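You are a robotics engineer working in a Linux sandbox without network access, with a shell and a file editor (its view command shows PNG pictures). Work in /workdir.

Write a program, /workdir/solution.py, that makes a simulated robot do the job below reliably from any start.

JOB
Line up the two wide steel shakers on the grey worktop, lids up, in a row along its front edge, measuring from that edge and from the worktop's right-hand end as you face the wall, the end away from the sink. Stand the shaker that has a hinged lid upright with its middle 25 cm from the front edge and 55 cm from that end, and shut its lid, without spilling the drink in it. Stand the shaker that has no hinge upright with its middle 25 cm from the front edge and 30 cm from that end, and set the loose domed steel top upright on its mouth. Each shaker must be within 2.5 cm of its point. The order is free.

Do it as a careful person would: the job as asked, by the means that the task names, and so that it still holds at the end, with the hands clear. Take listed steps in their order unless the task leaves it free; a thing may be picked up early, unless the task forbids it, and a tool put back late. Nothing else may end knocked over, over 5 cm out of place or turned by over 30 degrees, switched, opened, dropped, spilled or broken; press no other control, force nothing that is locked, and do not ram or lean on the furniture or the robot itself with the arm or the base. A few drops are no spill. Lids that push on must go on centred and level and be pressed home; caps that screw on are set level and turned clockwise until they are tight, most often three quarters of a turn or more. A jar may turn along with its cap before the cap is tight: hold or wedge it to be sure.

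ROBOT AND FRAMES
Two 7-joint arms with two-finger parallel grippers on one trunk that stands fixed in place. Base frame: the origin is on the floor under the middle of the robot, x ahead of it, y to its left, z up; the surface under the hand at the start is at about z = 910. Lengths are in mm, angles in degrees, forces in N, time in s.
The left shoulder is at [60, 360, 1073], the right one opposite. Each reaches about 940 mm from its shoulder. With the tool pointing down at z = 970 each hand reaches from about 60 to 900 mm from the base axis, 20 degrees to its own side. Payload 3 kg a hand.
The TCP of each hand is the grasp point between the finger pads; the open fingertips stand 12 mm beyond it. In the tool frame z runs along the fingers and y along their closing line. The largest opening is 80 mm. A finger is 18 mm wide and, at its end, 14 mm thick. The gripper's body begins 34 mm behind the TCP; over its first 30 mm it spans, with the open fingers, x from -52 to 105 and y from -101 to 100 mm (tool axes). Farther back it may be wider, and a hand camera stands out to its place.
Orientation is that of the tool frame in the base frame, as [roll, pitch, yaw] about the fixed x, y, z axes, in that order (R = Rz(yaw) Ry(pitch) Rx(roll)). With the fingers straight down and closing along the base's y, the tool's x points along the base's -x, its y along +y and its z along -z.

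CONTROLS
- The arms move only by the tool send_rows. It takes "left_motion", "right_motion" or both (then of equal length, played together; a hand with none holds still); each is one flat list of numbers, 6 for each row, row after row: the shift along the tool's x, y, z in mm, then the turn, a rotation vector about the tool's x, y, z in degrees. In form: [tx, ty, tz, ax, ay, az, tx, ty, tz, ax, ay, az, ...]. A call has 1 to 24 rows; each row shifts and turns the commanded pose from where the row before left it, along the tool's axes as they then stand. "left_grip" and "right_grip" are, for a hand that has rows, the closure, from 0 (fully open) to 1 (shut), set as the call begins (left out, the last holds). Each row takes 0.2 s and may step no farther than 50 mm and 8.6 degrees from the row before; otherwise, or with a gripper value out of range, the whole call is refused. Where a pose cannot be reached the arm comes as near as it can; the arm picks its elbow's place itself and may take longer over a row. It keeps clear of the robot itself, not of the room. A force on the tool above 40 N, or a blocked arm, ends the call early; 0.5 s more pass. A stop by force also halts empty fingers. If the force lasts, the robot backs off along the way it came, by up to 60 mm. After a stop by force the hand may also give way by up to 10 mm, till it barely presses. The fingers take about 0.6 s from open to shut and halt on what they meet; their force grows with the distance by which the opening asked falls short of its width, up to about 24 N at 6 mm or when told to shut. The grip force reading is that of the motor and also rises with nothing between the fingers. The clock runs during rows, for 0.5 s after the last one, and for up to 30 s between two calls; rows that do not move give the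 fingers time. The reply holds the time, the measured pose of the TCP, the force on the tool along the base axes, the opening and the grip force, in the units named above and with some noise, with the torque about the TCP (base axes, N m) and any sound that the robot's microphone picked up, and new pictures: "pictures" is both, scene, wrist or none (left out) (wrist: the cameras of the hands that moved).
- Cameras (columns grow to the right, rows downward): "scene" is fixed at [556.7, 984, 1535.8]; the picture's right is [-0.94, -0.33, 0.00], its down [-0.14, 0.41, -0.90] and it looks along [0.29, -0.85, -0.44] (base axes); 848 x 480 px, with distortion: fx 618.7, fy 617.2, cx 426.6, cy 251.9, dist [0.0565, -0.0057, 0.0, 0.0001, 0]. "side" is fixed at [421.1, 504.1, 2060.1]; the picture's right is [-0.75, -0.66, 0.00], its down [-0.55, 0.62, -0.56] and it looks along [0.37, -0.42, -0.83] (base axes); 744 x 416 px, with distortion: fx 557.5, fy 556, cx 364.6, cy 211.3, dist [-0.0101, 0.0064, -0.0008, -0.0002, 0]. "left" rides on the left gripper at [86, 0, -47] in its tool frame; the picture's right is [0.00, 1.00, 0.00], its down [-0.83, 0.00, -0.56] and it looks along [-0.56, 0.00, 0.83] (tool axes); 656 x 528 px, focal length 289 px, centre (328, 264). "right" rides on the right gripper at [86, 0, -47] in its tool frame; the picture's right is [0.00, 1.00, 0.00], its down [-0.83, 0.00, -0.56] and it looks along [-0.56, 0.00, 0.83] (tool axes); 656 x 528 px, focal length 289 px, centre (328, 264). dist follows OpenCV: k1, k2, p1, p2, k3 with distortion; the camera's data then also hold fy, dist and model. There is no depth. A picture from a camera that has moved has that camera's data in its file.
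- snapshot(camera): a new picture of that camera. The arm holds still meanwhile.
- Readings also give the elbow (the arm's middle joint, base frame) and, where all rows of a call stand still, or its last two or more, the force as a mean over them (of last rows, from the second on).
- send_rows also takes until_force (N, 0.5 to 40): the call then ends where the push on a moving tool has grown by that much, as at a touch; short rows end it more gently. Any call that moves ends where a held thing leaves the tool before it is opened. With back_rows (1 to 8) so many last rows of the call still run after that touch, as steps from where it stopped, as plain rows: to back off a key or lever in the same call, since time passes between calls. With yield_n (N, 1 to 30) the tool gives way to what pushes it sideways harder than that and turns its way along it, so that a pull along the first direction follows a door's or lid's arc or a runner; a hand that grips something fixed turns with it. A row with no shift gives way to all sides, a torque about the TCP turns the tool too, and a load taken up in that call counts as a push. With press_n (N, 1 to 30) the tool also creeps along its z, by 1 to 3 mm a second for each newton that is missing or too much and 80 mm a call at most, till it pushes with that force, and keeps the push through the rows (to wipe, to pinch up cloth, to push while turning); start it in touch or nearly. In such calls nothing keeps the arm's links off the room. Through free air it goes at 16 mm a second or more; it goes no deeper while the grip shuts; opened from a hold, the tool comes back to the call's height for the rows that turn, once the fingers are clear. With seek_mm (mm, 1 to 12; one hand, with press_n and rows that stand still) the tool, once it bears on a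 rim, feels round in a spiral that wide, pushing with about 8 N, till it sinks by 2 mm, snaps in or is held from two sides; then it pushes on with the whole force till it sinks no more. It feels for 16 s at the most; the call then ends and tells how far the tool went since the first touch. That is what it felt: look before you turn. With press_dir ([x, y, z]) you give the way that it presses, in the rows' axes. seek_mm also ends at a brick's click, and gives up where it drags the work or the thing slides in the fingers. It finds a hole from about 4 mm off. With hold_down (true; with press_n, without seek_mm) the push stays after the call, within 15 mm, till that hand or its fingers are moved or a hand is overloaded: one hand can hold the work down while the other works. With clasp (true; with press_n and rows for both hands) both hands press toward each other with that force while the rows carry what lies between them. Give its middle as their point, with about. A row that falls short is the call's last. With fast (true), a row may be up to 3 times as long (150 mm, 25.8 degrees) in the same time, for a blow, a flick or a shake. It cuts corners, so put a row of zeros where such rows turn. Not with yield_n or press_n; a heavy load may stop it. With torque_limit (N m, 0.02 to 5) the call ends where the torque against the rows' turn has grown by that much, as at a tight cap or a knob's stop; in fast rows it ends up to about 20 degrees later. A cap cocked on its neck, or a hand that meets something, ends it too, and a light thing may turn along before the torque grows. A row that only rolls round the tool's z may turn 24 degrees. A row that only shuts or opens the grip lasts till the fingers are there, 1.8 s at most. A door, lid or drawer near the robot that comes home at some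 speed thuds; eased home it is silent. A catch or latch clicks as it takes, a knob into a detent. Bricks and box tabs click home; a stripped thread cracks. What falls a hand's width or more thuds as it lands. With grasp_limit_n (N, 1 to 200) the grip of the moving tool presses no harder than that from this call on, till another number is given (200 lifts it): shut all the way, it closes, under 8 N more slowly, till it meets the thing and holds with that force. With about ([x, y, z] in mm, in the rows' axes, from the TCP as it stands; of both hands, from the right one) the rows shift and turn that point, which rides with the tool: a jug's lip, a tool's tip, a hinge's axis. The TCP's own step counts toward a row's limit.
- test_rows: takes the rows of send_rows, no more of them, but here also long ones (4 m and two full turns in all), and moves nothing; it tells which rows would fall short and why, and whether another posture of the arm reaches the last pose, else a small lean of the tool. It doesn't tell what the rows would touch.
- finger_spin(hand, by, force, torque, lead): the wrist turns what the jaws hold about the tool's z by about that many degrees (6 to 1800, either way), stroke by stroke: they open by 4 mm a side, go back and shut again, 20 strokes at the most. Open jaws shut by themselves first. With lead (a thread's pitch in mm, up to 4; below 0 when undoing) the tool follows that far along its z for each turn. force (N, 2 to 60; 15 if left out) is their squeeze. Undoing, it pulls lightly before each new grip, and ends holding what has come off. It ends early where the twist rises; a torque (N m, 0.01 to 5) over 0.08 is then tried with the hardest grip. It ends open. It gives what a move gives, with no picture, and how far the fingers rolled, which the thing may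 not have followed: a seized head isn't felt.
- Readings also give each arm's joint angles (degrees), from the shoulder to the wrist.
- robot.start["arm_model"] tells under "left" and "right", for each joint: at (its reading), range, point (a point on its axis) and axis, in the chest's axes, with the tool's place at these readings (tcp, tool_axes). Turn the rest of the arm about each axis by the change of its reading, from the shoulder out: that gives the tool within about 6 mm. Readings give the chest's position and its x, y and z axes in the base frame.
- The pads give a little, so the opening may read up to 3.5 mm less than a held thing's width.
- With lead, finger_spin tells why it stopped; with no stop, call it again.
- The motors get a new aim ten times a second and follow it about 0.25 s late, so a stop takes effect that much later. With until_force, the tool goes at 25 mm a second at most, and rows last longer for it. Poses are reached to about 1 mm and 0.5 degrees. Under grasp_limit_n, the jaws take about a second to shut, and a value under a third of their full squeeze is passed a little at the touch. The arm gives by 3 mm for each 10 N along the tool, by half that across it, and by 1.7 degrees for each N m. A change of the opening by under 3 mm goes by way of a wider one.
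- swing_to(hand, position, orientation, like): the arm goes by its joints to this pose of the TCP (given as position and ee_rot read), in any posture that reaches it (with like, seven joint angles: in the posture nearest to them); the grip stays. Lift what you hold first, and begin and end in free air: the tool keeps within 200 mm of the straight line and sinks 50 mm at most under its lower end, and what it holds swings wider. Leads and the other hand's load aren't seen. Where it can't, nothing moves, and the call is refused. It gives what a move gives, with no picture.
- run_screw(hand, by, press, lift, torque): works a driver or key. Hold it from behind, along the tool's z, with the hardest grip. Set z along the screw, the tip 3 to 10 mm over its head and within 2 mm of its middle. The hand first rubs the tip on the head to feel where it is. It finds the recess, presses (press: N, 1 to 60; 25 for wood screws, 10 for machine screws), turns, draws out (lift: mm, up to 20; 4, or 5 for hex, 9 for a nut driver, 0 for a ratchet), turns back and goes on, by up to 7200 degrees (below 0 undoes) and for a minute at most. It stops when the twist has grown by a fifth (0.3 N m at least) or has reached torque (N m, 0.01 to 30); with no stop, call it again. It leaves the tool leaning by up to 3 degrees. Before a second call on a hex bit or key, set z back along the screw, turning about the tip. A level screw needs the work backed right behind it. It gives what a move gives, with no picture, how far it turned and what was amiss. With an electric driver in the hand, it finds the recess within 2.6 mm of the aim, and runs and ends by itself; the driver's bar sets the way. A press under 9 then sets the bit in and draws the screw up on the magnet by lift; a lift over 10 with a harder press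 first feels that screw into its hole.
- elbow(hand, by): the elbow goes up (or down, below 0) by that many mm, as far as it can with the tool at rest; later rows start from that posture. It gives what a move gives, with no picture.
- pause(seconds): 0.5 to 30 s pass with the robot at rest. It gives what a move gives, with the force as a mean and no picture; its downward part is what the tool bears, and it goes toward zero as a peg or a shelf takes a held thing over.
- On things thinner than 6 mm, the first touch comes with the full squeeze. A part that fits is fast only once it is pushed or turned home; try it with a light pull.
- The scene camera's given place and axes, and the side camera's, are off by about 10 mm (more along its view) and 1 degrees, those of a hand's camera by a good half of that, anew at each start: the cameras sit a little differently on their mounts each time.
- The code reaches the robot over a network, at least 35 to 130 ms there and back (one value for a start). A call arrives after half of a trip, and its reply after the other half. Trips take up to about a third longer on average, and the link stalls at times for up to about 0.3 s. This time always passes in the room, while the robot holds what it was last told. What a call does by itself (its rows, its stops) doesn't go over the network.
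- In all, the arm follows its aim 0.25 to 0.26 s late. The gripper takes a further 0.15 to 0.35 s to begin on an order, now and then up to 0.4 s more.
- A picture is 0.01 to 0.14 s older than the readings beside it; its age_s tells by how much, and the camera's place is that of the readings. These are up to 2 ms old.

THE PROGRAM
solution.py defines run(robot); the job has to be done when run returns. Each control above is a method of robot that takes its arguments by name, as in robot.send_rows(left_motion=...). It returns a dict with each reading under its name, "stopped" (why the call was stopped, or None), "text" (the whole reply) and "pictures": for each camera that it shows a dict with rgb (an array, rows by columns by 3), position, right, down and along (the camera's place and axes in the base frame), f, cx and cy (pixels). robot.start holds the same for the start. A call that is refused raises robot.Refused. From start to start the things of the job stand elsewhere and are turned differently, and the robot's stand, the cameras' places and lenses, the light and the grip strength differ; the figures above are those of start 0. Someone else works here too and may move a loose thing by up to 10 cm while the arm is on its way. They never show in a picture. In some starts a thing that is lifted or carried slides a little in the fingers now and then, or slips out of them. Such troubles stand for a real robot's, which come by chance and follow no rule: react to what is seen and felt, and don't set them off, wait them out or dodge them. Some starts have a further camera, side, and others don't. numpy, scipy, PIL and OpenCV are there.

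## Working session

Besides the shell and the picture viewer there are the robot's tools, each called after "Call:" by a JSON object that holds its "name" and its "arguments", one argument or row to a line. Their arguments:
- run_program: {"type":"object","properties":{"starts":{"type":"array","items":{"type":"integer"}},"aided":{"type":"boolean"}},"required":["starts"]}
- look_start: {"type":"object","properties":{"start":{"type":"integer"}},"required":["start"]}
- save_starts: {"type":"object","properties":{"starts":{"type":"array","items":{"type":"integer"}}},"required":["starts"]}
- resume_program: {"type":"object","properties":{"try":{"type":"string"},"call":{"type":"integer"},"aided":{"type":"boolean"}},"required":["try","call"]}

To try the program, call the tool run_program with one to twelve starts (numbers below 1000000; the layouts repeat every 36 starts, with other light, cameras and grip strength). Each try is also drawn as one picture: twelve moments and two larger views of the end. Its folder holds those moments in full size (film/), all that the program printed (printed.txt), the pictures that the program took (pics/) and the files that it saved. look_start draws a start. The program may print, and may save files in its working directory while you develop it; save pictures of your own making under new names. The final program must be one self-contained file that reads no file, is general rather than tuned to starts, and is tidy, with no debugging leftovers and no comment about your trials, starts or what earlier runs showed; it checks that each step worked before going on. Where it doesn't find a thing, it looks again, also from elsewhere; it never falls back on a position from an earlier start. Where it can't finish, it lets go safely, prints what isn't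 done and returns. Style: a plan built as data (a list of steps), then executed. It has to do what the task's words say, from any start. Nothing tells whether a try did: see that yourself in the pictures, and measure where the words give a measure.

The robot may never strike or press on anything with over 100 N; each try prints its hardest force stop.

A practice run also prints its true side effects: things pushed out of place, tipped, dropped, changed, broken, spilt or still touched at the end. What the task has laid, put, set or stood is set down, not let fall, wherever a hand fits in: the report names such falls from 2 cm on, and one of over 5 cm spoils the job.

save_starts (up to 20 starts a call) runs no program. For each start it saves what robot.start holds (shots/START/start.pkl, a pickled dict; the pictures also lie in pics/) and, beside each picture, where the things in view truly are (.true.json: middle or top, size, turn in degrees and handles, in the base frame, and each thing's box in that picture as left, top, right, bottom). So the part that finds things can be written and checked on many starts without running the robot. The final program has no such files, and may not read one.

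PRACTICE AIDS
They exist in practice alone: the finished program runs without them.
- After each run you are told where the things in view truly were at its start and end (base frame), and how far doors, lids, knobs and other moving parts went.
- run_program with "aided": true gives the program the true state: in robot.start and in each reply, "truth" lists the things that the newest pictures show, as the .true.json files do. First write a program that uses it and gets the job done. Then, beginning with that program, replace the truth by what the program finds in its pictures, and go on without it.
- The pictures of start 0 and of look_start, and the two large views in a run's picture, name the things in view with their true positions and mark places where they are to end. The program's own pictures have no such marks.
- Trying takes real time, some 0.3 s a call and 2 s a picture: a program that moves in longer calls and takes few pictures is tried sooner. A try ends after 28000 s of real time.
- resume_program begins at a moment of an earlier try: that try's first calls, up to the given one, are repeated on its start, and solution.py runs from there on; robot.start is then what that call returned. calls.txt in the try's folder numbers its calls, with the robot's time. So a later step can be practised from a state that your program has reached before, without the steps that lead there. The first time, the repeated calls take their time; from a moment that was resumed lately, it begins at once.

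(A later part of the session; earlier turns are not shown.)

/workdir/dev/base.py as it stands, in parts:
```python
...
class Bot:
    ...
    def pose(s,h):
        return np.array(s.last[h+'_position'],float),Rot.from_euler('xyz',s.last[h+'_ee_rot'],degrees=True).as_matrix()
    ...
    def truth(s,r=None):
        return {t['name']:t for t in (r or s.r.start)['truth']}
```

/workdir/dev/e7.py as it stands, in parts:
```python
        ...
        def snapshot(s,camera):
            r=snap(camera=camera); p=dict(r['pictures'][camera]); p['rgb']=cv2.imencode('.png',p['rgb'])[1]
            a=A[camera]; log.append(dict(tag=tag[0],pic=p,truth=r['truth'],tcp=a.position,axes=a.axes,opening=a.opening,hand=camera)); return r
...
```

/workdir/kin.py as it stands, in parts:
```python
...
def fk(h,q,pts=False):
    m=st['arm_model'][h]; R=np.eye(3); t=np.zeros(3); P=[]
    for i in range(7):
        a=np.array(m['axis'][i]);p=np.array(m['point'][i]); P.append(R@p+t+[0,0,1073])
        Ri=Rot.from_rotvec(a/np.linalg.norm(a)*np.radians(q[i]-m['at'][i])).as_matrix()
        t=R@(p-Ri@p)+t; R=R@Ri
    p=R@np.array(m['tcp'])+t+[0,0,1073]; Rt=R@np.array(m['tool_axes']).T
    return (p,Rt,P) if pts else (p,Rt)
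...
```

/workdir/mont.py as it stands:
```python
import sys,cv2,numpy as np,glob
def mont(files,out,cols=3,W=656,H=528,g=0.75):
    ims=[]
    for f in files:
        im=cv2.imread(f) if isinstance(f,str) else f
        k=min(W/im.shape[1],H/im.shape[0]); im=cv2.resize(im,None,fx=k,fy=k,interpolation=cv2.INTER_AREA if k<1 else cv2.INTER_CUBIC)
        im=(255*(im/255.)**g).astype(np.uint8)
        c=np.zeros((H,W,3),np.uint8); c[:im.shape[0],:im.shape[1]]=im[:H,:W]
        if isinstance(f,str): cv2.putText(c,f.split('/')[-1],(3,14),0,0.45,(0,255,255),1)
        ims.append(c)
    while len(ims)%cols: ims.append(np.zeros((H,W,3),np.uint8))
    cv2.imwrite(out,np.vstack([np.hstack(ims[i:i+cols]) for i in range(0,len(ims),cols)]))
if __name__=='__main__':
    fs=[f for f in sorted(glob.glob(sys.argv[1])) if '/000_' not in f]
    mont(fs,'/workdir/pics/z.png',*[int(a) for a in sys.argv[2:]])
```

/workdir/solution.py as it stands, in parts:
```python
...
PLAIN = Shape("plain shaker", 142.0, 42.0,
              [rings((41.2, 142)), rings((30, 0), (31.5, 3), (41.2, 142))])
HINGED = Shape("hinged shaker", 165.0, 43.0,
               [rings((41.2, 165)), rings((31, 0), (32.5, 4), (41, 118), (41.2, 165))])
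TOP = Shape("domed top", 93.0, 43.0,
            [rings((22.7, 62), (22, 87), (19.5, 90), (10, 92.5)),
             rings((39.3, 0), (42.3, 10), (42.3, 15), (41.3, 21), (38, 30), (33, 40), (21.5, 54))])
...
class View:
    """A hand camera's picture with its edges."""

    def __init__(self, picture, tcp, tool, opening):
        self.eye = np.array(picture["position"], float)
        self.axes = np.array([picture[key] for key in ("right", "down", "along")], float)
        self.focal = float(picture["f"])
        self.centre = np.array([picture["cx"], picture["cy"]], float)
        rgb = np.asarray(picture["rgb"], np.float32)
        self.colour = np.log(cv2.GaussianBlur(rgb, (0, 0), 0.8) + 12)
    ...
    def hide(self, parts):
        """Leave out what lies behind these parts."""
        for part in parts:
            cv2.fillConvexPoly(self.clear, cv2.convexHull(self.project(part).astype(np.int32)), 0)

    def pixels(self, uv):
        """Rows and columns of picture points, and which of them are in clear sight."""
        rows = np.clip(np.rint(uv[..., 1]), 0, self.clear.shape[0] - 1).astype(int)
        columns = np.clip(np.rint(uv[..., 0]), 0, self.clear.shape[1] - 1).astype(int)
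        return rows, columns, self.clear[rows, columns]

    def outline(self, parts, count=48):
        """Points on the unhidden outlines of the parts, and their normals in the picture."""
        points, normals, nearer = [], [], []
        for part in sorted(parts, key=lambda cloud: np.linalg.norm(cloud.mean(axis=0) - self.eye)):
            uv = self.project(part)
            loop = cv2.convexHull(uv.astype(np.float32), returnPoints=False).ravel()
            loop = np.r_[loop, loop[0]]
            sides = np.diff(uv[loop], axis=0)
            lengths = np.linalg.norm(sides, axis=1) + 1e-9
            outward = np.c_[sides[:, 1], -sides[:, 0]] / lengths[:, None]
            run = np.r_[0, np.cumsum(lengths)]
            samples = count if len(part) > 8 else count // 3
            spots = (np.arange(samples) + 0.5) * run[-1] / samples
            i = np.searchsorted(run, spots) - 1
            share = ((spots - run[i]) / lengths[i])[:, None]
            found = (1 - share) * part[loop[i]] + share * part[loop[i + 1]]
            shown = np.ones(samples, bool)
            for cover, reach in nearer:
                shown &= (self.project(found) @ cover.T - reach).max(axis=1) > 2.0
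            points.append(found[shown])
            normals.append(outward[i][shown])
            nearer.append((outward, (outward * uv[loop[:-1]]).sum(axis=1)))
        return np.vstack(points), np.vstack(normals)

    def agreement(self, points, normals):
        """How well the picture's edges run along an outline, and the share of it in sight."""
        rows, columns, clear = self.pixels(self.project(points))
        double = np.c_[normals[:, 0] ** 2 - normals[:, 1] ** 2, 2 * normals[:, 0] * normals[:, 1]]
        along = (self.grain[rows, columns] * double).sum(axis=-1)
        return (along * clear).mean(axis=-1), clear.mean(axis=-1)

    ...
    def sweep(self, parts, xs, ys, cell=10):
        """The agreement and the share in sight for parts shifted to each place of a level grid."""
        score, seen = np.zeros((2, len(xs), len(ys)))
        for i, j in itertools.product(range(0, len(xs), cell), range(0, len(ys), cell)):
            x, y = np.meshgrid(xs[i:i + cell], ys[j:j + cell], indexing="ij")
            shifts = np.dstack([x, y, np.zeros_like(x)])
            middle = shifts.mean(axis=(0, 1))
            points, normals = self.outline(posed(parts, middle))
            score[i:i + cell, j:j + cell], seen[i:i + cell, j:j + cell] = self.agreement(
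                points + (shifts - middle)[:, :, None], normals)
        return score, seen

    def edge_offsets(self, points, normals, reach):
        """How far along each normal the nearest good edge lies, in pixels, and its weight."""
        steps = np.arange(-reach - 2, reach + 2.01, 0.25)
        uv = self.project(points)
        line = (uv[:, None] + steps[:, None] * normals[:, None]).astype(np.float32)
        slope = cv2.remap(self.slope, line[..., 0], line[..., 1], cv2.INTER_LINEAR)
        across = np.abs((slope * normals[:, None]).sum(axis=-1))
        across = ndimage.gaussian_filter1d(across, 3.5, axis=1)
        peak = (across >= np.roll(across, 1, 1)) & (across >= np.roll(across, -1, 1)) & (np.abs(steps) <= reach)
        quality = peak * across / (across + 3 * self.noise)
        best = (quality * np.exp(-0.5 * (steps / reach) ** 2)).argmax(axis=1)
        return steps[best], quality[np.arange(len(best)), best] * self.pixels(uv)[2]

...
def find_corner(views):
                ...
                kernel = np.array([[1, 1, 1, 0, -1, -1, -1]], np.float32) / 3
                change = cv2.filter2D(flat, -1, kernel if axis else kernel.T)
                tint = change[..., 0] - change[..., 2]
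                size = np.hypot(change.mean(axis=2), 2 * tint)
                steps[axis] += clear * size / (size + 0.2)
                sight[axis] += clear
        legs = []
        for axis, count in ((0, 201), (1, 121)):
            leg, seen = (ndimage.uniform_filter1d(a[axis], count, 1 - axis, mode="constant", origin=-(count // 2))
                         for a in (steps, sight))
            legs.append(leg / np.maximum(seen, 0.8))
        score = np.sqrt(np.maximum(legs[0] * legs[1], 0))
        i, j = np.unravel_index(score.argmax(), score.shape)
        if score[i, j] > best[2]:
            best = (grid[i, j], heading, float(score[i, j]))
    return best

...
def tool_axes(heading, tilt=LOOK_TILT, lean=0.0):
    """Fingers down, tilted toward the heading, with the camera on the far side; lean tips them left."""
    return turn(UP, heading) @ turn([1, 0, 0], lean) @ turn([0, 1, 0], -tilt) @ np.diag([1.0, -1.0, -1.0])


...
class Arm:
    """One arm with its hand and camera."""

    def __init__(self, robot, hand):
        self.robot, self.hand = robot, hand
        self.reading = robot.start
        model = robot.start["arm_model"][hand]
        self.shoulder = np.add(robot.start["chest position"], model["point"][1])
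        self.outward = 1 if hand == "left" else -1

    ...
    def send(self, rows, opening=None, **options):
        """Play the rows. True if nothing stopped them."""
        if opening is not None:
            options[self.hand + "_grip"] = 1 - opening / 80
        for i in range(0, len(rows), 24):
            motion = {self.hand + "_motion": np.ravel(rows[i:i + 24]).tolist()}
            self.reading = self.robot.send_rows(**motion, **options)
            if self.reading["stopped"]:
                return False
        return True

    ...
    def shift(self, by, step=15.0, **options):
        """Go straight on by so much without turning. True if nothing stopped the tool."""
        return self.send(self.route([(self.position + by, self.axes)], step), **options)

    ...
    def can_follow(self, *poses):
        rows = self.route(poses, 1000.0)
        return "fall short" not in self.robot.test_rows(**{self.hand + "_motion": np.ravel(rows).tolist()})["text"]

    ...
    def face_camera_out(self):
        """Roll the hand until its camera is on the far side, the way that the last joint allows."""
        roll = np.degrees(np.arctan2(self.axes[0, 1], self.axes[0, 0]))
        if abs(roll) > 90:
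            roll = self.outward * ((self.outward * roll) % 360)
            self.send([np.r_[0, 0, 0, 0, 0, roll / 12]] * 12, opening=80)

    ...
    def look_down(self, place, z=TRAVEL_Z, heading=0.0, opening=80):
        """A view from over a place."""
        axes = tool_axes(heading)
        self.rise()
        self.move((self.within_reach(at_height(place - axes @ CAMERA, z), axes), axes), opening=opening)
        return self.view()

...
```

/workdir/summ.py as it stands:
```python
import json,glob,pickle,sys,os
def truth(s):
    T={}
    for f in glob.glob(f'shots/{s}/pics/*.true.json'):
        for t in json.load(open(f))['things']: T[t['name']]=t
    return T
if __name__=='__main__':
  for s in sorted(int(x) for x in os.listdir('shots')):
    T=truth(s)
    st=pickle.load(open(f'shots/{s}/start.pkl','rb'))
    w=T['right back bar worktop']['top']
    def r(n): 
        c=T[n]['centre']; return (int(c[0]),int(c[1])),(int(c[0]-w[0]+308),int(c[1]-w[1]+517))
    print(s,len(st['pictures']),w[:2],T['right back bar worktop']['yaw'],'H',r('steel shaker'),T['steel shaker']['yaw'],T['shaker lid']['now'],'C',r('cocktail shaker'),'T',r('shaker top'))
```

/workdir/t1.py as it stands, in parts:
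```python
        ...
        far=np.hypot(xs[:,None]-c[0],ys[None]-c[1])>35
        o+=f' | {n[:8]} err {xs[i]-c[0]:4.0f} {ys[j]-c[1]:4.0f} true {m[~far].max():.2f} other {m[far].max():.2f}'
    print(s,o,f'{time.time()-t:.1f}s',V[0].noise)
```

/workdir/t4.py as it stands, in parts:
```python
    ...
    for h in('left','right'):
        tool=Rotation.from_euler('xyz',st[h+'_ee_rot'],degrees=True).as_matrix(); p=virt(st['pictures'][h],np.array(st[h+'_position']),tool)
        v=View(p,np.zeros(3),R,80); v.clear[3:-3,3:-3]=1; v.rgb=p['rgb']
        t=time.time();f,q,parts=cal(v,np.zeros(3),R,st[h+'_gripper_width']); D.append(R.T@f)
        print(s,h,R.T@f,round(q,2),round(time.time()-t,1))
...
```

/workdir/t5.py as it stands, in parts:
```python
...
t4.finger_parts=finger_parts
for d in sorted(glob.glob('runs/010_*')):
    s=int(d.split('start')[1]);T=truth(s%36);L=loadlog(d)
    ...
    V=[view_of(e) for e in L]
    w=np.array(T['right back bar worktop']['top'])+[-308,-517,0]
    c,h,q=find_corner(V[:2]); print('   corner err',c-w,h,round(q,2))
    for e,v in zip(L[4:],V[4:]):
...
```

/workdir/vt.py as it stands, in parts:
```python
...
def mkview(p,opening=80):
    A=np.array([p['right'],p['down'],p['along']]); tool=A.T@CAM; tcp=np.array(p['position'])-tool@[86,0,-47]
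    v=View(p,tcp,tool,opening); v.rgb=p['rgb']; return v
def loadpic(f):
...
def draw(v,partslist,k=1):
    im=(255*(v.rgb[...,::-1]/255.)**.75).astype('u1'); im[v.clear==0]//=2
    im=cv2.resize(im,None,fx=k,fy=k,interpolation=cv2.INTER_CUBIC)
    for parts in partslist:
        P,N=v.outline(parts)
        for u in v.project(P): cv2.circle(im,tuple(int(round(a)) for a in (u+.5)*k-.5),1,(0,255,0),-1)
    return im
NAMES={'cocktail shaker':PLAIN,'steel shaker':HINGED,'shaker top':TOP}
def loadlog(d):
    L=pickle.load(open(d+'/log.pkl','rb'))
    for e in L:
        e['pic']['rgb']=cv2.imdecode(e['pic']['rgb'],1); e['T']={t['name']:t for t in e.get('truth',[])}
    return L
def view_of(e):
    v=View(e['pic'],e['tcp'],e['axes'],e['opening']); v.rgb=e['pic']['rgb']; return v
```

```bash
cd /workdir && cat > src/00_head.py <<'E'
"""Line up two steel shakers on the worktop, shut the hinged lid and set the loose top on.

The shakers are wider than the jaws, so each is pinched by its rim. Things are found by matching
the outlines of their known shapes in the pictures of the hand cameras.
Lengths are in mm, angles in degrees and forces in N, in the robot's base frame unless noted.
"""
import itertools
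from collections import namedtuple
from functools import partial

import cv2
import numpy as np
from scipy import ndimage
from scipy.spatial.transform import Rotation

WORKTOP_Z = 910.0
UP = np.array([0.0, 0.0, 1.0])
UPRIGHT = np.eye(3)


class Setback(Exception):
    """An action could not go on as planned."""


# ---------------------------------------------------------------------------- geometry

def turn(axis, degrees):
    return Rotation.from_rotvec(np.radians(degrees) * np.asarray(axis, float)).as_matrix()


def righting(axis):
    """The least turn that brings this direction upright."""
    pivot = np.cross(axis, UP)
    return turn(pivot / (np.linalg.norm(pivot) + 1e-12), slant(axis))


def slant(axis):
    return np.degrees(np.arccos(np.clip(axis[2], -1, 1)))


def level(degrees):
    """The level unit vector with this bearing."""
    return np.array([np.cos(np.radians(degrees)), np.sin(np.radians(degrees)), 0.0])


def bearing(vector):
    return np.degrees(np.arctan2(vector[1], vector[0]))


def at_height(point, z):
    return np.array([point[0], point[1], z])


def gap(a, b):
    """The level distance between points."""
    return np.linalg.norm(np.asarray(a)[..., :2] - np.asarray(b)[..., :2], axis=-1)


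def spread(reach, step):
    """Evenly spaced offsets to both sides of zero."""
    count = int(np.ceil(reach / step))
    return np.arange(-count, count + 1) * float(step)


# ---------------------------------------------------------------------------- shapes
# A shape is a list of convex parts, each a cloud of points.

def rings(*profile):
    """Points on the circles (radius, height) of a turned part."""
    angle = np.linspace(0, 2 * np.pi, 72, endpoint=False)
    return np.vstack([np.c_[r * np.cos(angle), r * np.sin(angle), np.full(72, float(z))]
                      for r, z in profile])


def block(xs, ys, zs):
    return np.array(list(itertools.product(xs, ys, zs)), float)


def posed(parts, place, axes=UPRIGHT):
    return [part @ axes.T + place for part in parts]


PLAIN_SHAPE = [rings((41.2, 142)), rings((30, 0), (31.5, 3), (35, 53), (38.2, 99), (41.2, 142))]
HINGED_SHAPE = [rings((41.2, 165)), rings((31, 0), (32.5, 4), (36.7, 60), (41, 118), (41.2, 165))]
TOP_SHAPE = [rings((22.7, 62), (22, 87), (19.5, 90), (10, 92.5)),
             rings((39.3, 0), (42.3, 10), (42.3, 15), (41.3, 21), (38, 30), (33, 40), (21.5, 54))]
HINGE_OUT, HINGE_HEIGHT = 48.0, 168.0
SPIGOT = 10.0


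def lid_shape(hinge_bearing, opening):
    """The lid's disc and tab, about the foot of its shaker."""
    disc = rings((43, -1), (43, 3)) - [HINGE_OUT, 0, 0]
    tab = block((-90, -106), (-10, 10), (0, 3))
    swung = posed([disc, tab], [HINGE_OUT, 0, HINGE_HEIGHT], turn([0, 1, 0], opening))
    return posed(swung, 0, turn(UP, hinge_bearing))


def finger_shape(opening, margin=0.0):
    """Pads, backs and shank faces of both fingers, in tool axes; with a margin, all that they hide."""
    if margin:
        parts = [block((-9 - margin, 9 + margin), (-margin, 15 + margin), (-7 - margin, 10 + margin)),
                 np.vstack([block((-9, 9 + margin), (8 - margin, 16 + margin), (-6,)),
                            block((-11, 11 + margin), (9 - margin, 26 + margin), (-23,))]),
                 block((-11, 11 + margin), (-margin, 26 + margin), (-22, -36))]
    else:
        parts = [block((-8.7, 8.7), (0.3, 9.5), (-6.3, 9.5)),
                 block((-8.7, 8.7), (9.5, 14.8), (-6.3, 9.5)),
                 np.vstack([block((9,), (8.5, 16), (-6.5,)), block((10.4,), (20, 26), (-23.4,))])]
    return [(part + [0, opening / 2, 0]) * [1, side, 1] for side in (-1, 1) for part in parts]


# The gripper's face, its body, the camera and the wrist, in tool axes.
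HAND_SHAPE = [block((-17, 17), (-102, 102), (-34, -52)), block((-28, 28), (-102, 102), (-50, -100)),
              block((30, 108), (-22, 22), (-32, -78)), block((-52, 52), (-52, 52), (-62, -150)),
              block((-65, 65), (-65, 65), (-150, -270))]


class Thing:
    """A thing of the job, with the pose of the middle of its foot as last seen."""

    def __init__(self, name, shape):
        self.name, self.shape = name, shape
        self.height = max(part[:, 2].max() for part in shape)
        self.foot, self.axes = None, UPRIGHT
        self.lid = None

    @property
    def parts(self):
        return self.shape + (lid_shape(*self.lid) if self.lid else [])

    @property
    def body(self):
        return posed(self.parts, self.foot, self.axes)
E
cat > src/10_vision.py <<'E'


# ---------------------------------------------------------------------------- seeing

Match = namedtuple("Match", "quality place axes")


class View:
    """A hand camera's picture with its edges."""

    def __init__(self, picture, eye_error=0.0):
        self.eye = np.array(picture["position"], float) - eye_error
        self.axes = np.array([picture[key] for key in ("right", "down", "along")], float)
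        self.focal = float(picture["f"])
        self.centre = np.array([picture["cx"], picture["cy"]], float) - 0.5
        rgb = np.asarray(picture["rgb"], np.float32)
        self.colour = np.log(cv2.GaussianBlur(rgb, (0, 0), 0.8) + 12)
        grey = self.colour.mean(axis=2)
        gx, gy = (cv2.Scharr(grey, cv2.CV_32F, *order) / 32 for order in ((1, 0), (0, 1)))
        self.slope = np.dstack([gx, gy])
        xx, yy, xy = (cv2.GaussianBlur(a * b, (0, 0), 1.2) for a, b in ((gx, gx), (gy, gy), (gx, gy)))
        self.noise = float(np.sqrt(np.median(xx + yy))) + 1e-4
        strength = xx + yy + (3 * self.noise) ** 2
        self.grain = np.dstack([(xx - yy) / strength, 2 * xy / strength])
        self.clear = np.zeros(grey.shape, np.uint8)
        self.clear[3:-3, 3:-3] = 1

    def project(self, points):
        local = (points - self.eye) @ self.axes.T
        return self.focal * local[..., :2] / np.maximum(local[..., 2:], 5.0) + self.centre

    def hide(self, parts):
        """Leave out what lies behind these parts."""
        for part in parts:
            cv2.fillConvexPoly(self.clear, cv2.convexHull(self.project(part).astype(np.int32)), 0)

    def pixels(self, uv):
        """Rows and columns of picture points, and which of them are in clear sight."""
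        rows = np.clip(np.rint(uv[..., 1]), 0, self.clear.shape[0] - 1).astype(int)
        columns = np.clip(np.rint(uv[..., 0]), 0, self.clear.shape[1] - 1).astype(int)
        return rows, columns, self.clear[rows, columns]

    def outline(self, parts, count=48):
        """Points on the unhidden outlines of the parts, and their normals in the picture."""
        points, normals, nearer = [], [], []
        for part in sorted(parts, key=lambda cloud: np.linalg.norm(cloud.mean(axis=0) - self.eye)):
            uv = self.project(part)
            loop = cv2.convexHull(uv.astype(np.float32), returnPoints=False).ravel()
            loop = np.r_[loop, loop[0]]
            sides = np.diff(uv[loop], axis=0)
            lengths = np.linalg.norm(sides, axis=1) + 1e-9
            outward = np.c_[sides[:, 1], -sides[:, 0]] / lengths[:, None]
            run = np.r_[0, np.cumsum(lengths)]
            samples = count if len(part) > 8 else count // 3
            spots = (np.arange(samples) + 0.5) * run[-1] / samples
            i = np.searchsorted(run, spots) - 1
            share = ((spots - run[i]) / lengths[i])[:, None]
            found = (1 - share) * part[loop[i]] + share * part[loop[i + 1]]
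            shown = np.ones(samples, bool)
            for cover, reach in nearer:
                shown &= (self.project(found) @ cover.T - reach).max(axis=1) > 2.0
            points.append(found[shown])
            normals.append(outward[i][shown])
            nearer.append((outward, (outward * uv[loop[:-1]]).sum(axis=1)))
        return np.vstack(points), np.vstack(normals)

    def agreement(self, points, normals):
        """How well the picture's edges run along an outline, and the share of it in sight."""
        rows, columns, clear = self.pixels(self.project(points))
        double = np.c_[normals[:, 0] ** 2 - normals[:, 1] ** 2, 2 * normals[:, 0] * normals[:, 1]]
        along = (self.grain[rows, columns] * double).sum(axis=-1)
        return (along * clear).mean(axis=-1), clear.mean(axis=-1)

    def match(self, parts):
        score, seen = self.agreement(*self.outline(parts))
        return score / max(seen, 0.5)

    def sweep(self, parts, xs, ys, cell):
        """The agreement and the share in sight for parts shifted to each place of a level grid."""
        score, seen = np.zeros((2, len(xs), len(ys)))
        for i, j in itertools.product(range(0, len(xs), cell), range(0, len(ys), cell)):
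            x, y = np.meshgrid(xs[i:i + cell], ys[j:j + cell], indexing="ij")
            shifts = np.dstack([x, y, np.zeros_like(x)])
            middle = shifts.mean(axis=(0, 1))
            points, normals = self.outline(posed(parts, middle))
            score[i:i + cell, j:j + cell], seen[i:i + cell, j:j + cell] = self.agreement(
                points + (shifts - middle)[:, :, None], normals)
        return score, seen

    def edge_offsets(self, points, normals, reach):
        """How far along each normal the nearest good edge lies, in pixels, and its weight."""
        steps = spread(reach + 2, 0.25)
        uv = self.project(points)
        line = (uv[:, None] + steps[:, None] * normals[:, None]).astype(np.float32)
        slope = cv2.remap(self.slope, line[..., 0], line[..., 1], cv2.INTER_LINEAR)
        across = ndimage.gaussian_filter1d(np.abs((slope * normals[:, None]).sum(axis=-1)), 3.5, axis=1)
        peak = (across == ndimage.maximum_filter1d(across, 3, axis=1)) & (np.abs(steps) <= reach)
        quality = peak * across / (across + 3 * self.noise)
        best = (quality * np.exp(-0.5 * (steps / reach) ** 2)).argmax(axis=1)
        return steps[best], quality[np.arange(len(best)), best] * self.pixels(uv)[2]

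    def fit(self, parts, place, axes, shifts, pivots=()):
        """Refine a pose by shifts along, and turns about, the given directions."""
        for reach in (5.0, 4.0, 3.0, 2.0, 2.0):
            points, normals = self.outline(posed(parts, place, axes), 120)
            offsets, trust = self.edge_offsets(points, normals, reach)
            moves = list(shifts) + [np.radians(np.cross(pivot, points - place)) for pivot in pivots]
            uv = self.project(points)
            effect = np.array([((self.project(points + move) - uv) * normals).sum(axis=1) for move in moves])
            change = np.zeros(len(moves))
            for _ in range(5):
                weight = trust / (1 + ((offsets - change @ effect) / (reach / 3)) ** 2)
                change = np.linalg.solve((effect * weight) @ effect.T + 0.05 * np.eye(len(moves)),
                                         (effect * weight) @ offsets)
            place = place + change[:len(shifts)] @ shifts
            for pivot, angle in zip(pivots, change[len(shifts):]):
                axes = turn(pivot, angle) @ axes
        return Match(self.match(posed(parts, place, axes)), place, axes)

    def find(self, parts, near, reach, rises=(0,), stances=(UPRIGHT,), pivots=()):
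        """The best match within a level reach of a place, over the given rises and stances."""
        distance = np.linalg.norm(np.vstack(posed(parts, near, stances[0])) - self.eye, axis=1).min()
        xs, ys = (c + spread(reach, 3 * max(distance, 70) / self.focal) for c in near[:2])
        best = Match(-1, near, stances[0])
        for rise, axes in itertools.product(rises, stances):
            score, seen = self.sweep(posed(parts, (near[2] + rise) * UP, axes), xs, ys, 17)
            score /= np.maximum(seen, 0.5)
            i, j = np.unravel_index(score.argmax(), score.shape)
            if score[i, j] > best.quality:
                best = Match(score[i, j], np.array([xs[i], ys[j], near[2] + rise]), axes)
        return self.fit(parts, best.place, best.axes, np.eye(3)[:3 if len(rises) > 1 else 2], pivots)


def match_map(views, parts, xs, ys):
    """For each place of a level grid, how well all views together show the parts there."""
    total, sight = 0.0, 0.0
    for view in views:
        score, seen = view.sweep(parts, xs, ys, 10)
        total = total + ndimage.maximum_filter(score, 3)
        sight = sight + seen
    return total / (sight + 0.5)


def find_lid(view, foot):
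    """The bearing of the hinge and how far the lid stands open."""
    def match(pose):
        return view.match(posed(lid_shape(*pose) + HINGED_SHAPE[:1], foot))

    rough = sorted(itertools.product(range(-180, 180, 5), (0, 30, 55, 75, 90, 100, 108, 114, 120)), key=match)
    return max(((hinge + a, float(np.clip(opening + b, 0, 120))) for hinge, opening in rough[-3:]
                for a in spread(3, 1.5) for b in spread(9, 3)), key=match)


def find_corner(views):
    """The worktop's front right corner, with axes that point inward, leftward and up."""
    depth, width = np.arange(380, 1000, 2.0), np.arange(-800, 300, 2.0)
    best = Match(-1, None, None)
    for heading in spread(8, 0.5):
        grid = depth[:, None, None] * level(heading) + width[:, None] * level(heading + 90) + WORKTOP_Z * UP
        steps, sight = np.zeros((2, 2, len(depth), len(width)), np.float32)
        for view in views:
            uv = view.project(grid).astype(np.float32)
            flat = cv2.remap(view.colour, uv[..., 0], uv[..., 1], cv2.INTER_LINEAR)
            clear = ndimage.minimum_filter(view.pixels(uv)[2], 9)
            for axis in (0, 1):
                kernel = np.array([[1, 1, 1, 0, -1, -1, -1]], np.float32) / 3
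                change = cv2.filter2D(flat, -1, kernel if axis else kernel.T)
                size = np.hypot(change.mean(axis=2), 2 * (change[..., 0] - change[..., 2]))
                steps[axis] += clear * size / (size + 0.2)
                sight[axis] += clear
        legs = []
        for axis, count in ((0, 201), (1, 121)):
            leg, seen = (ndimage.uniform_filter1d(a[axis], count, 1 - axis, mode="constant", origin=-(count // 2))
                         for a in (steps, sight))
            legs.append(leg / np.maximum(seen, 0.8))
        score = np.sqrt(np.maximum(legs[0] * legs[1], 0))
        i, j = np.unravel_index(score.argmax(), score.shape)
        if score[i, j] > best.quality:
            best = Match(score[i, j], grid[i, j], turn(UP, heading))
    return best
E
cat > src/20_arm.py <<'E'


# ---------------------------------------------------------------------------- the arms

TRAVEL_Z = WORKTOP_Z + 310.0
LOOK_TILT = 34.0
CAMERA = np.array([86.0, 0.0, -47.0])
STILL = np.zeros(6)


def tool_axes(heading, tilt=LOOK_TILT, lean=0.0):
    """Fingers down, tilted toward the heading, with the camera on the far side; lean tips them left."""
    return turn(UP, heading) @ turn([1, 0, 0], lean) @ turn([0, 1, 0], -tilt) @ np.diag([1.0, -1.0, -1.0])


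def clearance(position, axes, opening, obstacles):
    """How near the hand in this pose comes to a cloud of points."""
    local = (obstacles[gap(obstacles, position) < 330] - position) @ axes
    boxes = HAND_SHAPE + [block((-10, 10), (-opening / 2 - 22, opening / 2 + 22), (12, -34))]
    return min(np.linalg.norm(local - np.clip(local, box.min(axis=0), box.max(axis=0)), axis=1).min(initial=99)
               for box in boxes)


def rows_between(start, goal, shares):
    """Rows along the straight line from one pose to another, ending at these shares of the way."""
    spin = Rotation.from_matrix(start[1].T @ goal[1]).as_rotvec()
    shift = start[1].T @ (goal[0] - start[0])
    return [np.r_[Rotation.from_rotvec(-a * spin).apply(shift), np.degrees(spin)] * (b - a)
            for a, b in zip(shares, shares[1:])]


class Arm:
    """One arm with its hand and camera."""

    def __init__(self, robot, hand):
        self.robot, self.hand = robot, hand
        self.reading = robot.start
        self.shoulder = np.add(robot.start["chest position"], robot.start["arm_model"][hand]["point"][1])
        self.outward = 1 if hand == "left" else -1
        self.mount_errors = []

    @property
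    def position(self):
        return np.array(self.reading[self.hand + "_position"], float)

    @property
    def axes(self):
        return Rotation.from_euler("xyz", self.reading[self.hand + "_ee_rot"], degrees=True).as_matrix()

    @property
    def opening(self):
        return float(self.reading[self.hand + "_gripper_width"])

    def spare_reach(self, position, axes):
        """How much farther from the shoulder the wrist could go than it does in this pose."""
        flange = position - 207 * axes[:, 2] - self.shoulder
        across = flange - (flange @ axes[:, 2]) * axes[:, 2]
        return 716 - np.linalg.norm(flange - 88 * across / np.linalg.norm(across))

    def within_reach(self, position, axes):
        """The place nearest to this one, toward the shoulder, that the tool can reach."""
        for _ in range(40):
            if self.spare_reach(position, axes) > 12:
                break
            position = position - 8 * level(bearing(position - self.shoulder))
        return position

    def can_follow(self, *poses):
        poses = [(self.position, self.axes), *poses]
        rows = [rows_between(start, goal, (0, 0.5, 1)) for start, goal in zip(poses, poses[1:])]
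        return "fall short" not in self.robot.test_rows(**{self.hand + "_motion": np.ravel(rows).tolist()})["text"]

    def send(self, rows, opening=None, **options):
        """Play the rows. True if nothing stopped them."""
        if opening is not None:
            options[self.hand + "_grip"] = 1 - opening / 80
        for i in range(0, len(rows), 24):
            motion = {self.hand + "_motion": np.ravel(rows[i:i + 24]).tolist()}
            self.reading = self.robot.send_rows(**motion, **options)
            if self.reading["stopped"]:
                return False
        return True

    def move(self, *poses, step=40.0, smooth=False, **options):
        """Go through the poses in rows no longer than step. True if nothing stopped the tool."""
        poses, rows = [(self.position, self.axes), *poses], []
        for start, goal in zip(poses, poses[1:]):
            whole = rows_between(start, goal, (0, 1))[0]
            count = max(np.linalg.norm(whole[:3]) / step, np.linalg.norm(whole[3:]) / min(8.0, step / 3), 1)
            shares = np.linspace(0, 1, int(np.ceil(count * (np.pi / 2 if smooth else 1))) + 1)
            rows += rows_between(start, goal, (1 - np.cos(np.pi * shares)) / 2 if smooth else shares)
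        return self.send(rows + [STILL], **options)

    def reach(self, *poses, **options):
        """Go through the poses, and make sure that the tool got there."""
        if not self.move(*poses, **options):
            raise Setback(f"the {self.hand} hand was {self.reading['stopped']}")
        if np.linalg.norm(self.position - poses[-1][0]) > 12:
            raise Setback(f"the {self.hand} hand fell short")

    def shift(self, by, step=15.0, **options):
        """Go straight on by so much without turning. True if nothing stopped the tool."""
        return self.move((self.position + by, self.axes), step=step, **options)

    def set_opening(self, opening):
        self.send([STILL] * 5, opening=opening)

    def view(self):
        """A new picture. Where the open fingers show in it tells how the camera sits on its mount."""
        picture = self.robot.snapshot(camera=self.hand)["pictures"][self.hand]
        if len(self.mount_errors) < 3 and self.opening > 75 and self.position[2] > TRAVEL_Z - 20:
            fingers = View(picture).find(finger_shape(self.opening), self.position, 16, spread(24, 1.5), [self.axes])
            if fingers.quality > 0.3:
                self.mount_errors.append(self.axes.T @ (fingers.place - self.position))
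        view = View(picture, self.axes @ np.median(self.mount_errors or [np.zeros(3)], axis=0))
        view.hide(posed(finger_shape(self.opening, 1.5) + HAND_SHAPE[:1], self.position, self.axes))
        return view

    def face_camera_out(self):
        """Roll the hand until its camera is on the far side, the way that the last joint allows."""
        roll = np.degrees(np.arctan2(self.axes[0, 1], self.axes[0, 0]))
        if abs(roll) > 90:
            roll = self.outward * ((self.outward * roll) % 360)
            self.send([np.r_[0, 0, 0, 0, 0, roll / 12]] * 12, opening=80)

    def over(self, position, axes):
        """The pose at travel height from which the tool comes down to a place."""
        return self.within_reach(at_height(position, TRAVEL_Z), axes), axes

    def rise(self):
        """Back out of the things, straight up at first."""
        if self.position[2] < TRAVEL_Z - 10:
            clear = at_height(self.position, min(self.position[2] + 40, TRAVEL_Z))
            self.move((clear, self.axes), self.over(clear, self.axes), step=25)

    def look_down(self, place, z=TRAVEL_Z, heading=0.0):
        """A view from over a place."""
        axes = tool_axes(heading)
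        self.rise()
        self.reach((self.within_reach(at_height(place - axes @ CAMERA, z), axes), axes), opening=80)
        return self.view()

    def park(self):
        self.rise()
        place = np.array([560.0, self.shoulder[1] + 40 * self.outward, TRAVEL_Z + 50])
        if np.linalg.norm(self.position - place) > 10:
            self.move((place, tool_axes(0)))
E
python3 - <<'E'
import re
s=open('/workdir/vt.py').read()
s=s.replace("v=View(p,tcp,tool,opening); v.rgb=p['rgb']; return v","v=View(p); v.hide(posed(finger_shape(opening,1.5)+HAND_SHAPE[:1],tcp,tool)); v.rgb=p['rgb']; return v")
s=s.replace("NAMES={'cocktail shaker':PLAIN,'steel shaker':HINGED,'shaker top':TOP}","NAMES={'cocktail shaker':PLAIN_SHAPE,'steel shaker':HINGED_SHAPE,'shaker top':TOP_SHAPE}")
s=s[:s.index('def view_of')]+'''def view_of(e):
    v=View(e['pic'],e['axes']@e.get('err',np.zeros(3))); v.hide(posed(finger_shape(e['opening'],1.5)+HAND_SHAPE[:1],e['tcp'],e['axes'])); v.rgb=e['pic']['rgb']; return v
def calibrate(L):
    for h in('left','right'):
        E=[]
        for e in L:
            if e['hand']==h and len(E)<3 and e['opening']>75:
                m=View(e['pic']).find(finger_shape(e['opening']),e['tcp'],16,spread(24,1.5),[e['axes']]); E.append(e['axes'].T@(m.place-e['tcp']))
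        for e in L:
            if e['hand']==h: e['err']=np.median(E,axis=0)
'''
open('/workdir/vt.py','w').write(s)
E
cat > t2.py <<'E'
from vt import *
from mont import mont
ims=[]
for d in sorted(glob.glob('runs/010_*')):
    s=int(d.split('start')[1]);T=truth(s%36);L=loadlog(d);t=time.time();calibrate(L);print('cal',time.time()-t);V=[view_of(e) for e in L]
    w=np.array(T['right back bar worktop']['top'])+[-308,-517,0]
    t=time.time();m=find_corner(V[:2]); print(d,'corner err',m.place-w,bearing(m.axes[:,0]),round(m.quality,2),f'{time.time()-t:.1f}s')
    xs=np.arange(w[0]+40,w[0]+520,4.);ys=np.arange(w[1]+40,w[1]+950,4.);o='';t=time.time()
    for n,sh in NAMES.items():
        m=match_map(V[:4],posed(sh,910*UP),xs,ys)
        i,j=np.unravel_index(m.argmax(),m.shape); c=np.array(T[n]['centre'][:2])
        far=np.hypot(xs[:,None]-c[0],ys[None]-c[1])>35
        o+=f' | {n[:8]} err {xs[i]-c[0]:4.0f} {ys[j]-c[1]:4.0f} true {m[~far].max():.2f} other {m[far].max():.2f}'
    print(o,f'{time.time()-t:.1f}s')
    for e,v in zip(L[4:],V[4:]):
        n={'H':'steel shaker','C':'cocktail shaker','T':'shaker top'}[e['tag']];c=np.r_[e['T'][n]['centre'][:2],910]
        t=time.time();m=v.find(NAMES[n],c+[11,7,0],120 if e['opening']>70 else 20);t=time.time()-t
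        bad=max(v.find(NAMES[n],c+a*level(b),15).quality for a in(45,80) for b in range(0,360,45))
        o=f'   {e["tag"]} err {(m.place-c)[:2]} q {m.quality:.2f} wrong {bad:.2f} {t:.1f}s'
        P=[posed(NAMES[n],m.place)]
        if e['tag']=='H':
            l=find_lid(v,m.place); o+=f' lid {l[0]-90-e["T"][n]["yaw"]:.1f} {l[1]}'; P=[posed(lid_shape(*l)+HINGED_SHAPE,m.place)]
        print(o)
        if s in(5,19) and e['tag']=='H': ims.append(draw(v,P,2)[250:,250:-250])
mont(ims,'pics/z.png',2,812,806,1)
E
python3 t2.py
```

```text
cal 4.934268236160278
runs/010_start12 corner err [-2.  6.  0.] 0.0 0.75 2.7s
 | cocktail err   -2    2 true 0.64 other 0.35 | steel sh err   -3   -4 true 0.52 other 0.41 | shaker t err   -1    0 true 0.56 other 0.20 7.8s
   H err [-0.83  1.49] q 0.62 wrong 0.36 0.2s lid 0.0 111.0
   H err [1.12 0.94] q 0.55 wrong 0.28 0.0s lid 1.5 108.0
   C err [-0.2  1.5] q 0.77 wrong 0.12 0.1s
   C err [-0.28  0.81] q 0.81 wrong 0.18 0.0s
   T err [-1.35  0.82] q 0.70 wrong 0.16 0.2s
   T err [0.56 1.17] q 0.65 wrong 0.18 0.5s
cal 8.280826807022095
runs/010_start16 corner err [-0.08  2.61  0.  ] 0.5 0.77 2.7s
 | cocktail err    0    2 true 0.63 other 0.34 | steel sh err   -6    2 true 0.54 other 0.39 | shaker t err   -3   -1 true 0.61 other 0.19 7.2s
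   H err [-0.95  1.34] q 0.70 wrong 0.33 0.1s lid 0.5 111.0
   H err [-1.82 -2.14] q 0.56 wrong 0.22 0.0s lid -114.5 0.0
   C err [0.07 1.43] q 0.78 wrong 0.13 0.1s
   C err [-0.65  1.51] q 0.82 wrong 0.20 0.0s
   T err [-0.37  0.06] q 0.70 wrong 0.16 0.2s
   T err [-0.55  1.09] q 0.67 wrong 0.17 0.5s
cal 4.73779034614563
runs/010_start19 corner err [-3.19  1.01  0.  ] 0.5 0.77 2.7s
 | cocktail err   -3    3 true 0.68 other 0.31 | steel sh err   -2    0 true 0.54 other 0.34 | shaker t err   -3    0 true 0.61 other 0.21 8.1s
   H err [1.66 4.04] q 0.66 wrong 0.32 0.1s lid 1.5 111.0
   H err [0.46 3.21] q 0.62 wrong 0.21 0.0s lid 0.0 106.0
   C err [-1.13  0.69] q 0.81 wrong 0.14 0.2s
   C err [-0.85  0.82] q 0.84 wrong 0.20 0.0s
   T err [-2.23  0.27] q 0.68 wrong 0.10 0.3s
   T err [-0.23  0.15] q 0.66 wrong 0.14 0.8s
cal 8.216721057891846
runs/010_start2 corner err [0. 0. 0.] 0.0 0.76 2.4s
 | cocktail err   -2   -2 true 0.70 other 0.31 | steel sh err   -1    1 true 0.53 other 0.40 | shaker t err   -1   -5 true 0.56 other 0.25 9.2s
   H err [1.36 1.56] q 0.62 wrong 0.39 0.2s lid 0.5 111.0
   H err [2.23 0.61] q 0.58 wrong 0.33 0.0s lid 2.0 106.0
   C err [0.65 0.26] q 0.80 wrong 0.15 0.2s
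   C err [-0.33  0.73] q 0.85 wrong 0.22 0.0s
   T err [ 0.02 -1.53] q 0.64 wrong 0.17 0.3s
   T err [0.69 0.72] q 0.64 wrong 0.16 0.5s
cal 7.649930715560913
runs/010_start5 corner err [-2.  0.  0.] 0.0 0.76 1.9s
 | cocktail err    0    4 true 0.66 other 0.33 | steel sh err   -4    5 true 0.49 other 0.37 | shaker t err    0   -2 true 0.62 other 0.24 5.7s
   H err [-0.91  3.63] q 0.76 wrong 0.38 0.1s lid 0.0 111.0
   H err [1.   1.16] q 0.54 wrong 0.31 0.0s lid 1.5 109.0
   C err [ 0.38 -0.3 ] q 0.78 wrong 0.16 0.1s
   C err [ 0.13 -0.8 ] q 0.86 wrong 0.20 0.0s
   T err [-0.82 -1.68] q 0.68 wrong 0.15 0.2s
   T err [0.4  0.35] q 0.61 wrong 0.17 0.4s
cal 4.694544076919556
runs/010_start8 corner err [-4.  4.  0.] 0.0 0.78 1.9s
 | cocktail err   -5    0 true 0.69 other 0.32 | steel sh err   -1    4 true 0.51 other 0.42 | shaker t err    0   -3 true 0.59 other 0.24 5.7s
   H err [-2.14  0.81] q 0.65 wrong 0.35 0.1s lid -1.5 114.0
   H err [1.75 0.97] q 0.55 wrong 0.26 0.0s lid 18.5 58.0
   C err [-0.82  1.04] q 0.82 wrong 0.18 0.2s
   C err [-0.49  0.7 ] q 0.84 wrong 0.22 0.0s
   T err [-1.37  0.77] q 0.73 wrong 0.11 0.2s
   T err [-0.3   0.93] q 0.64 wrong 0.15 0.6s
```

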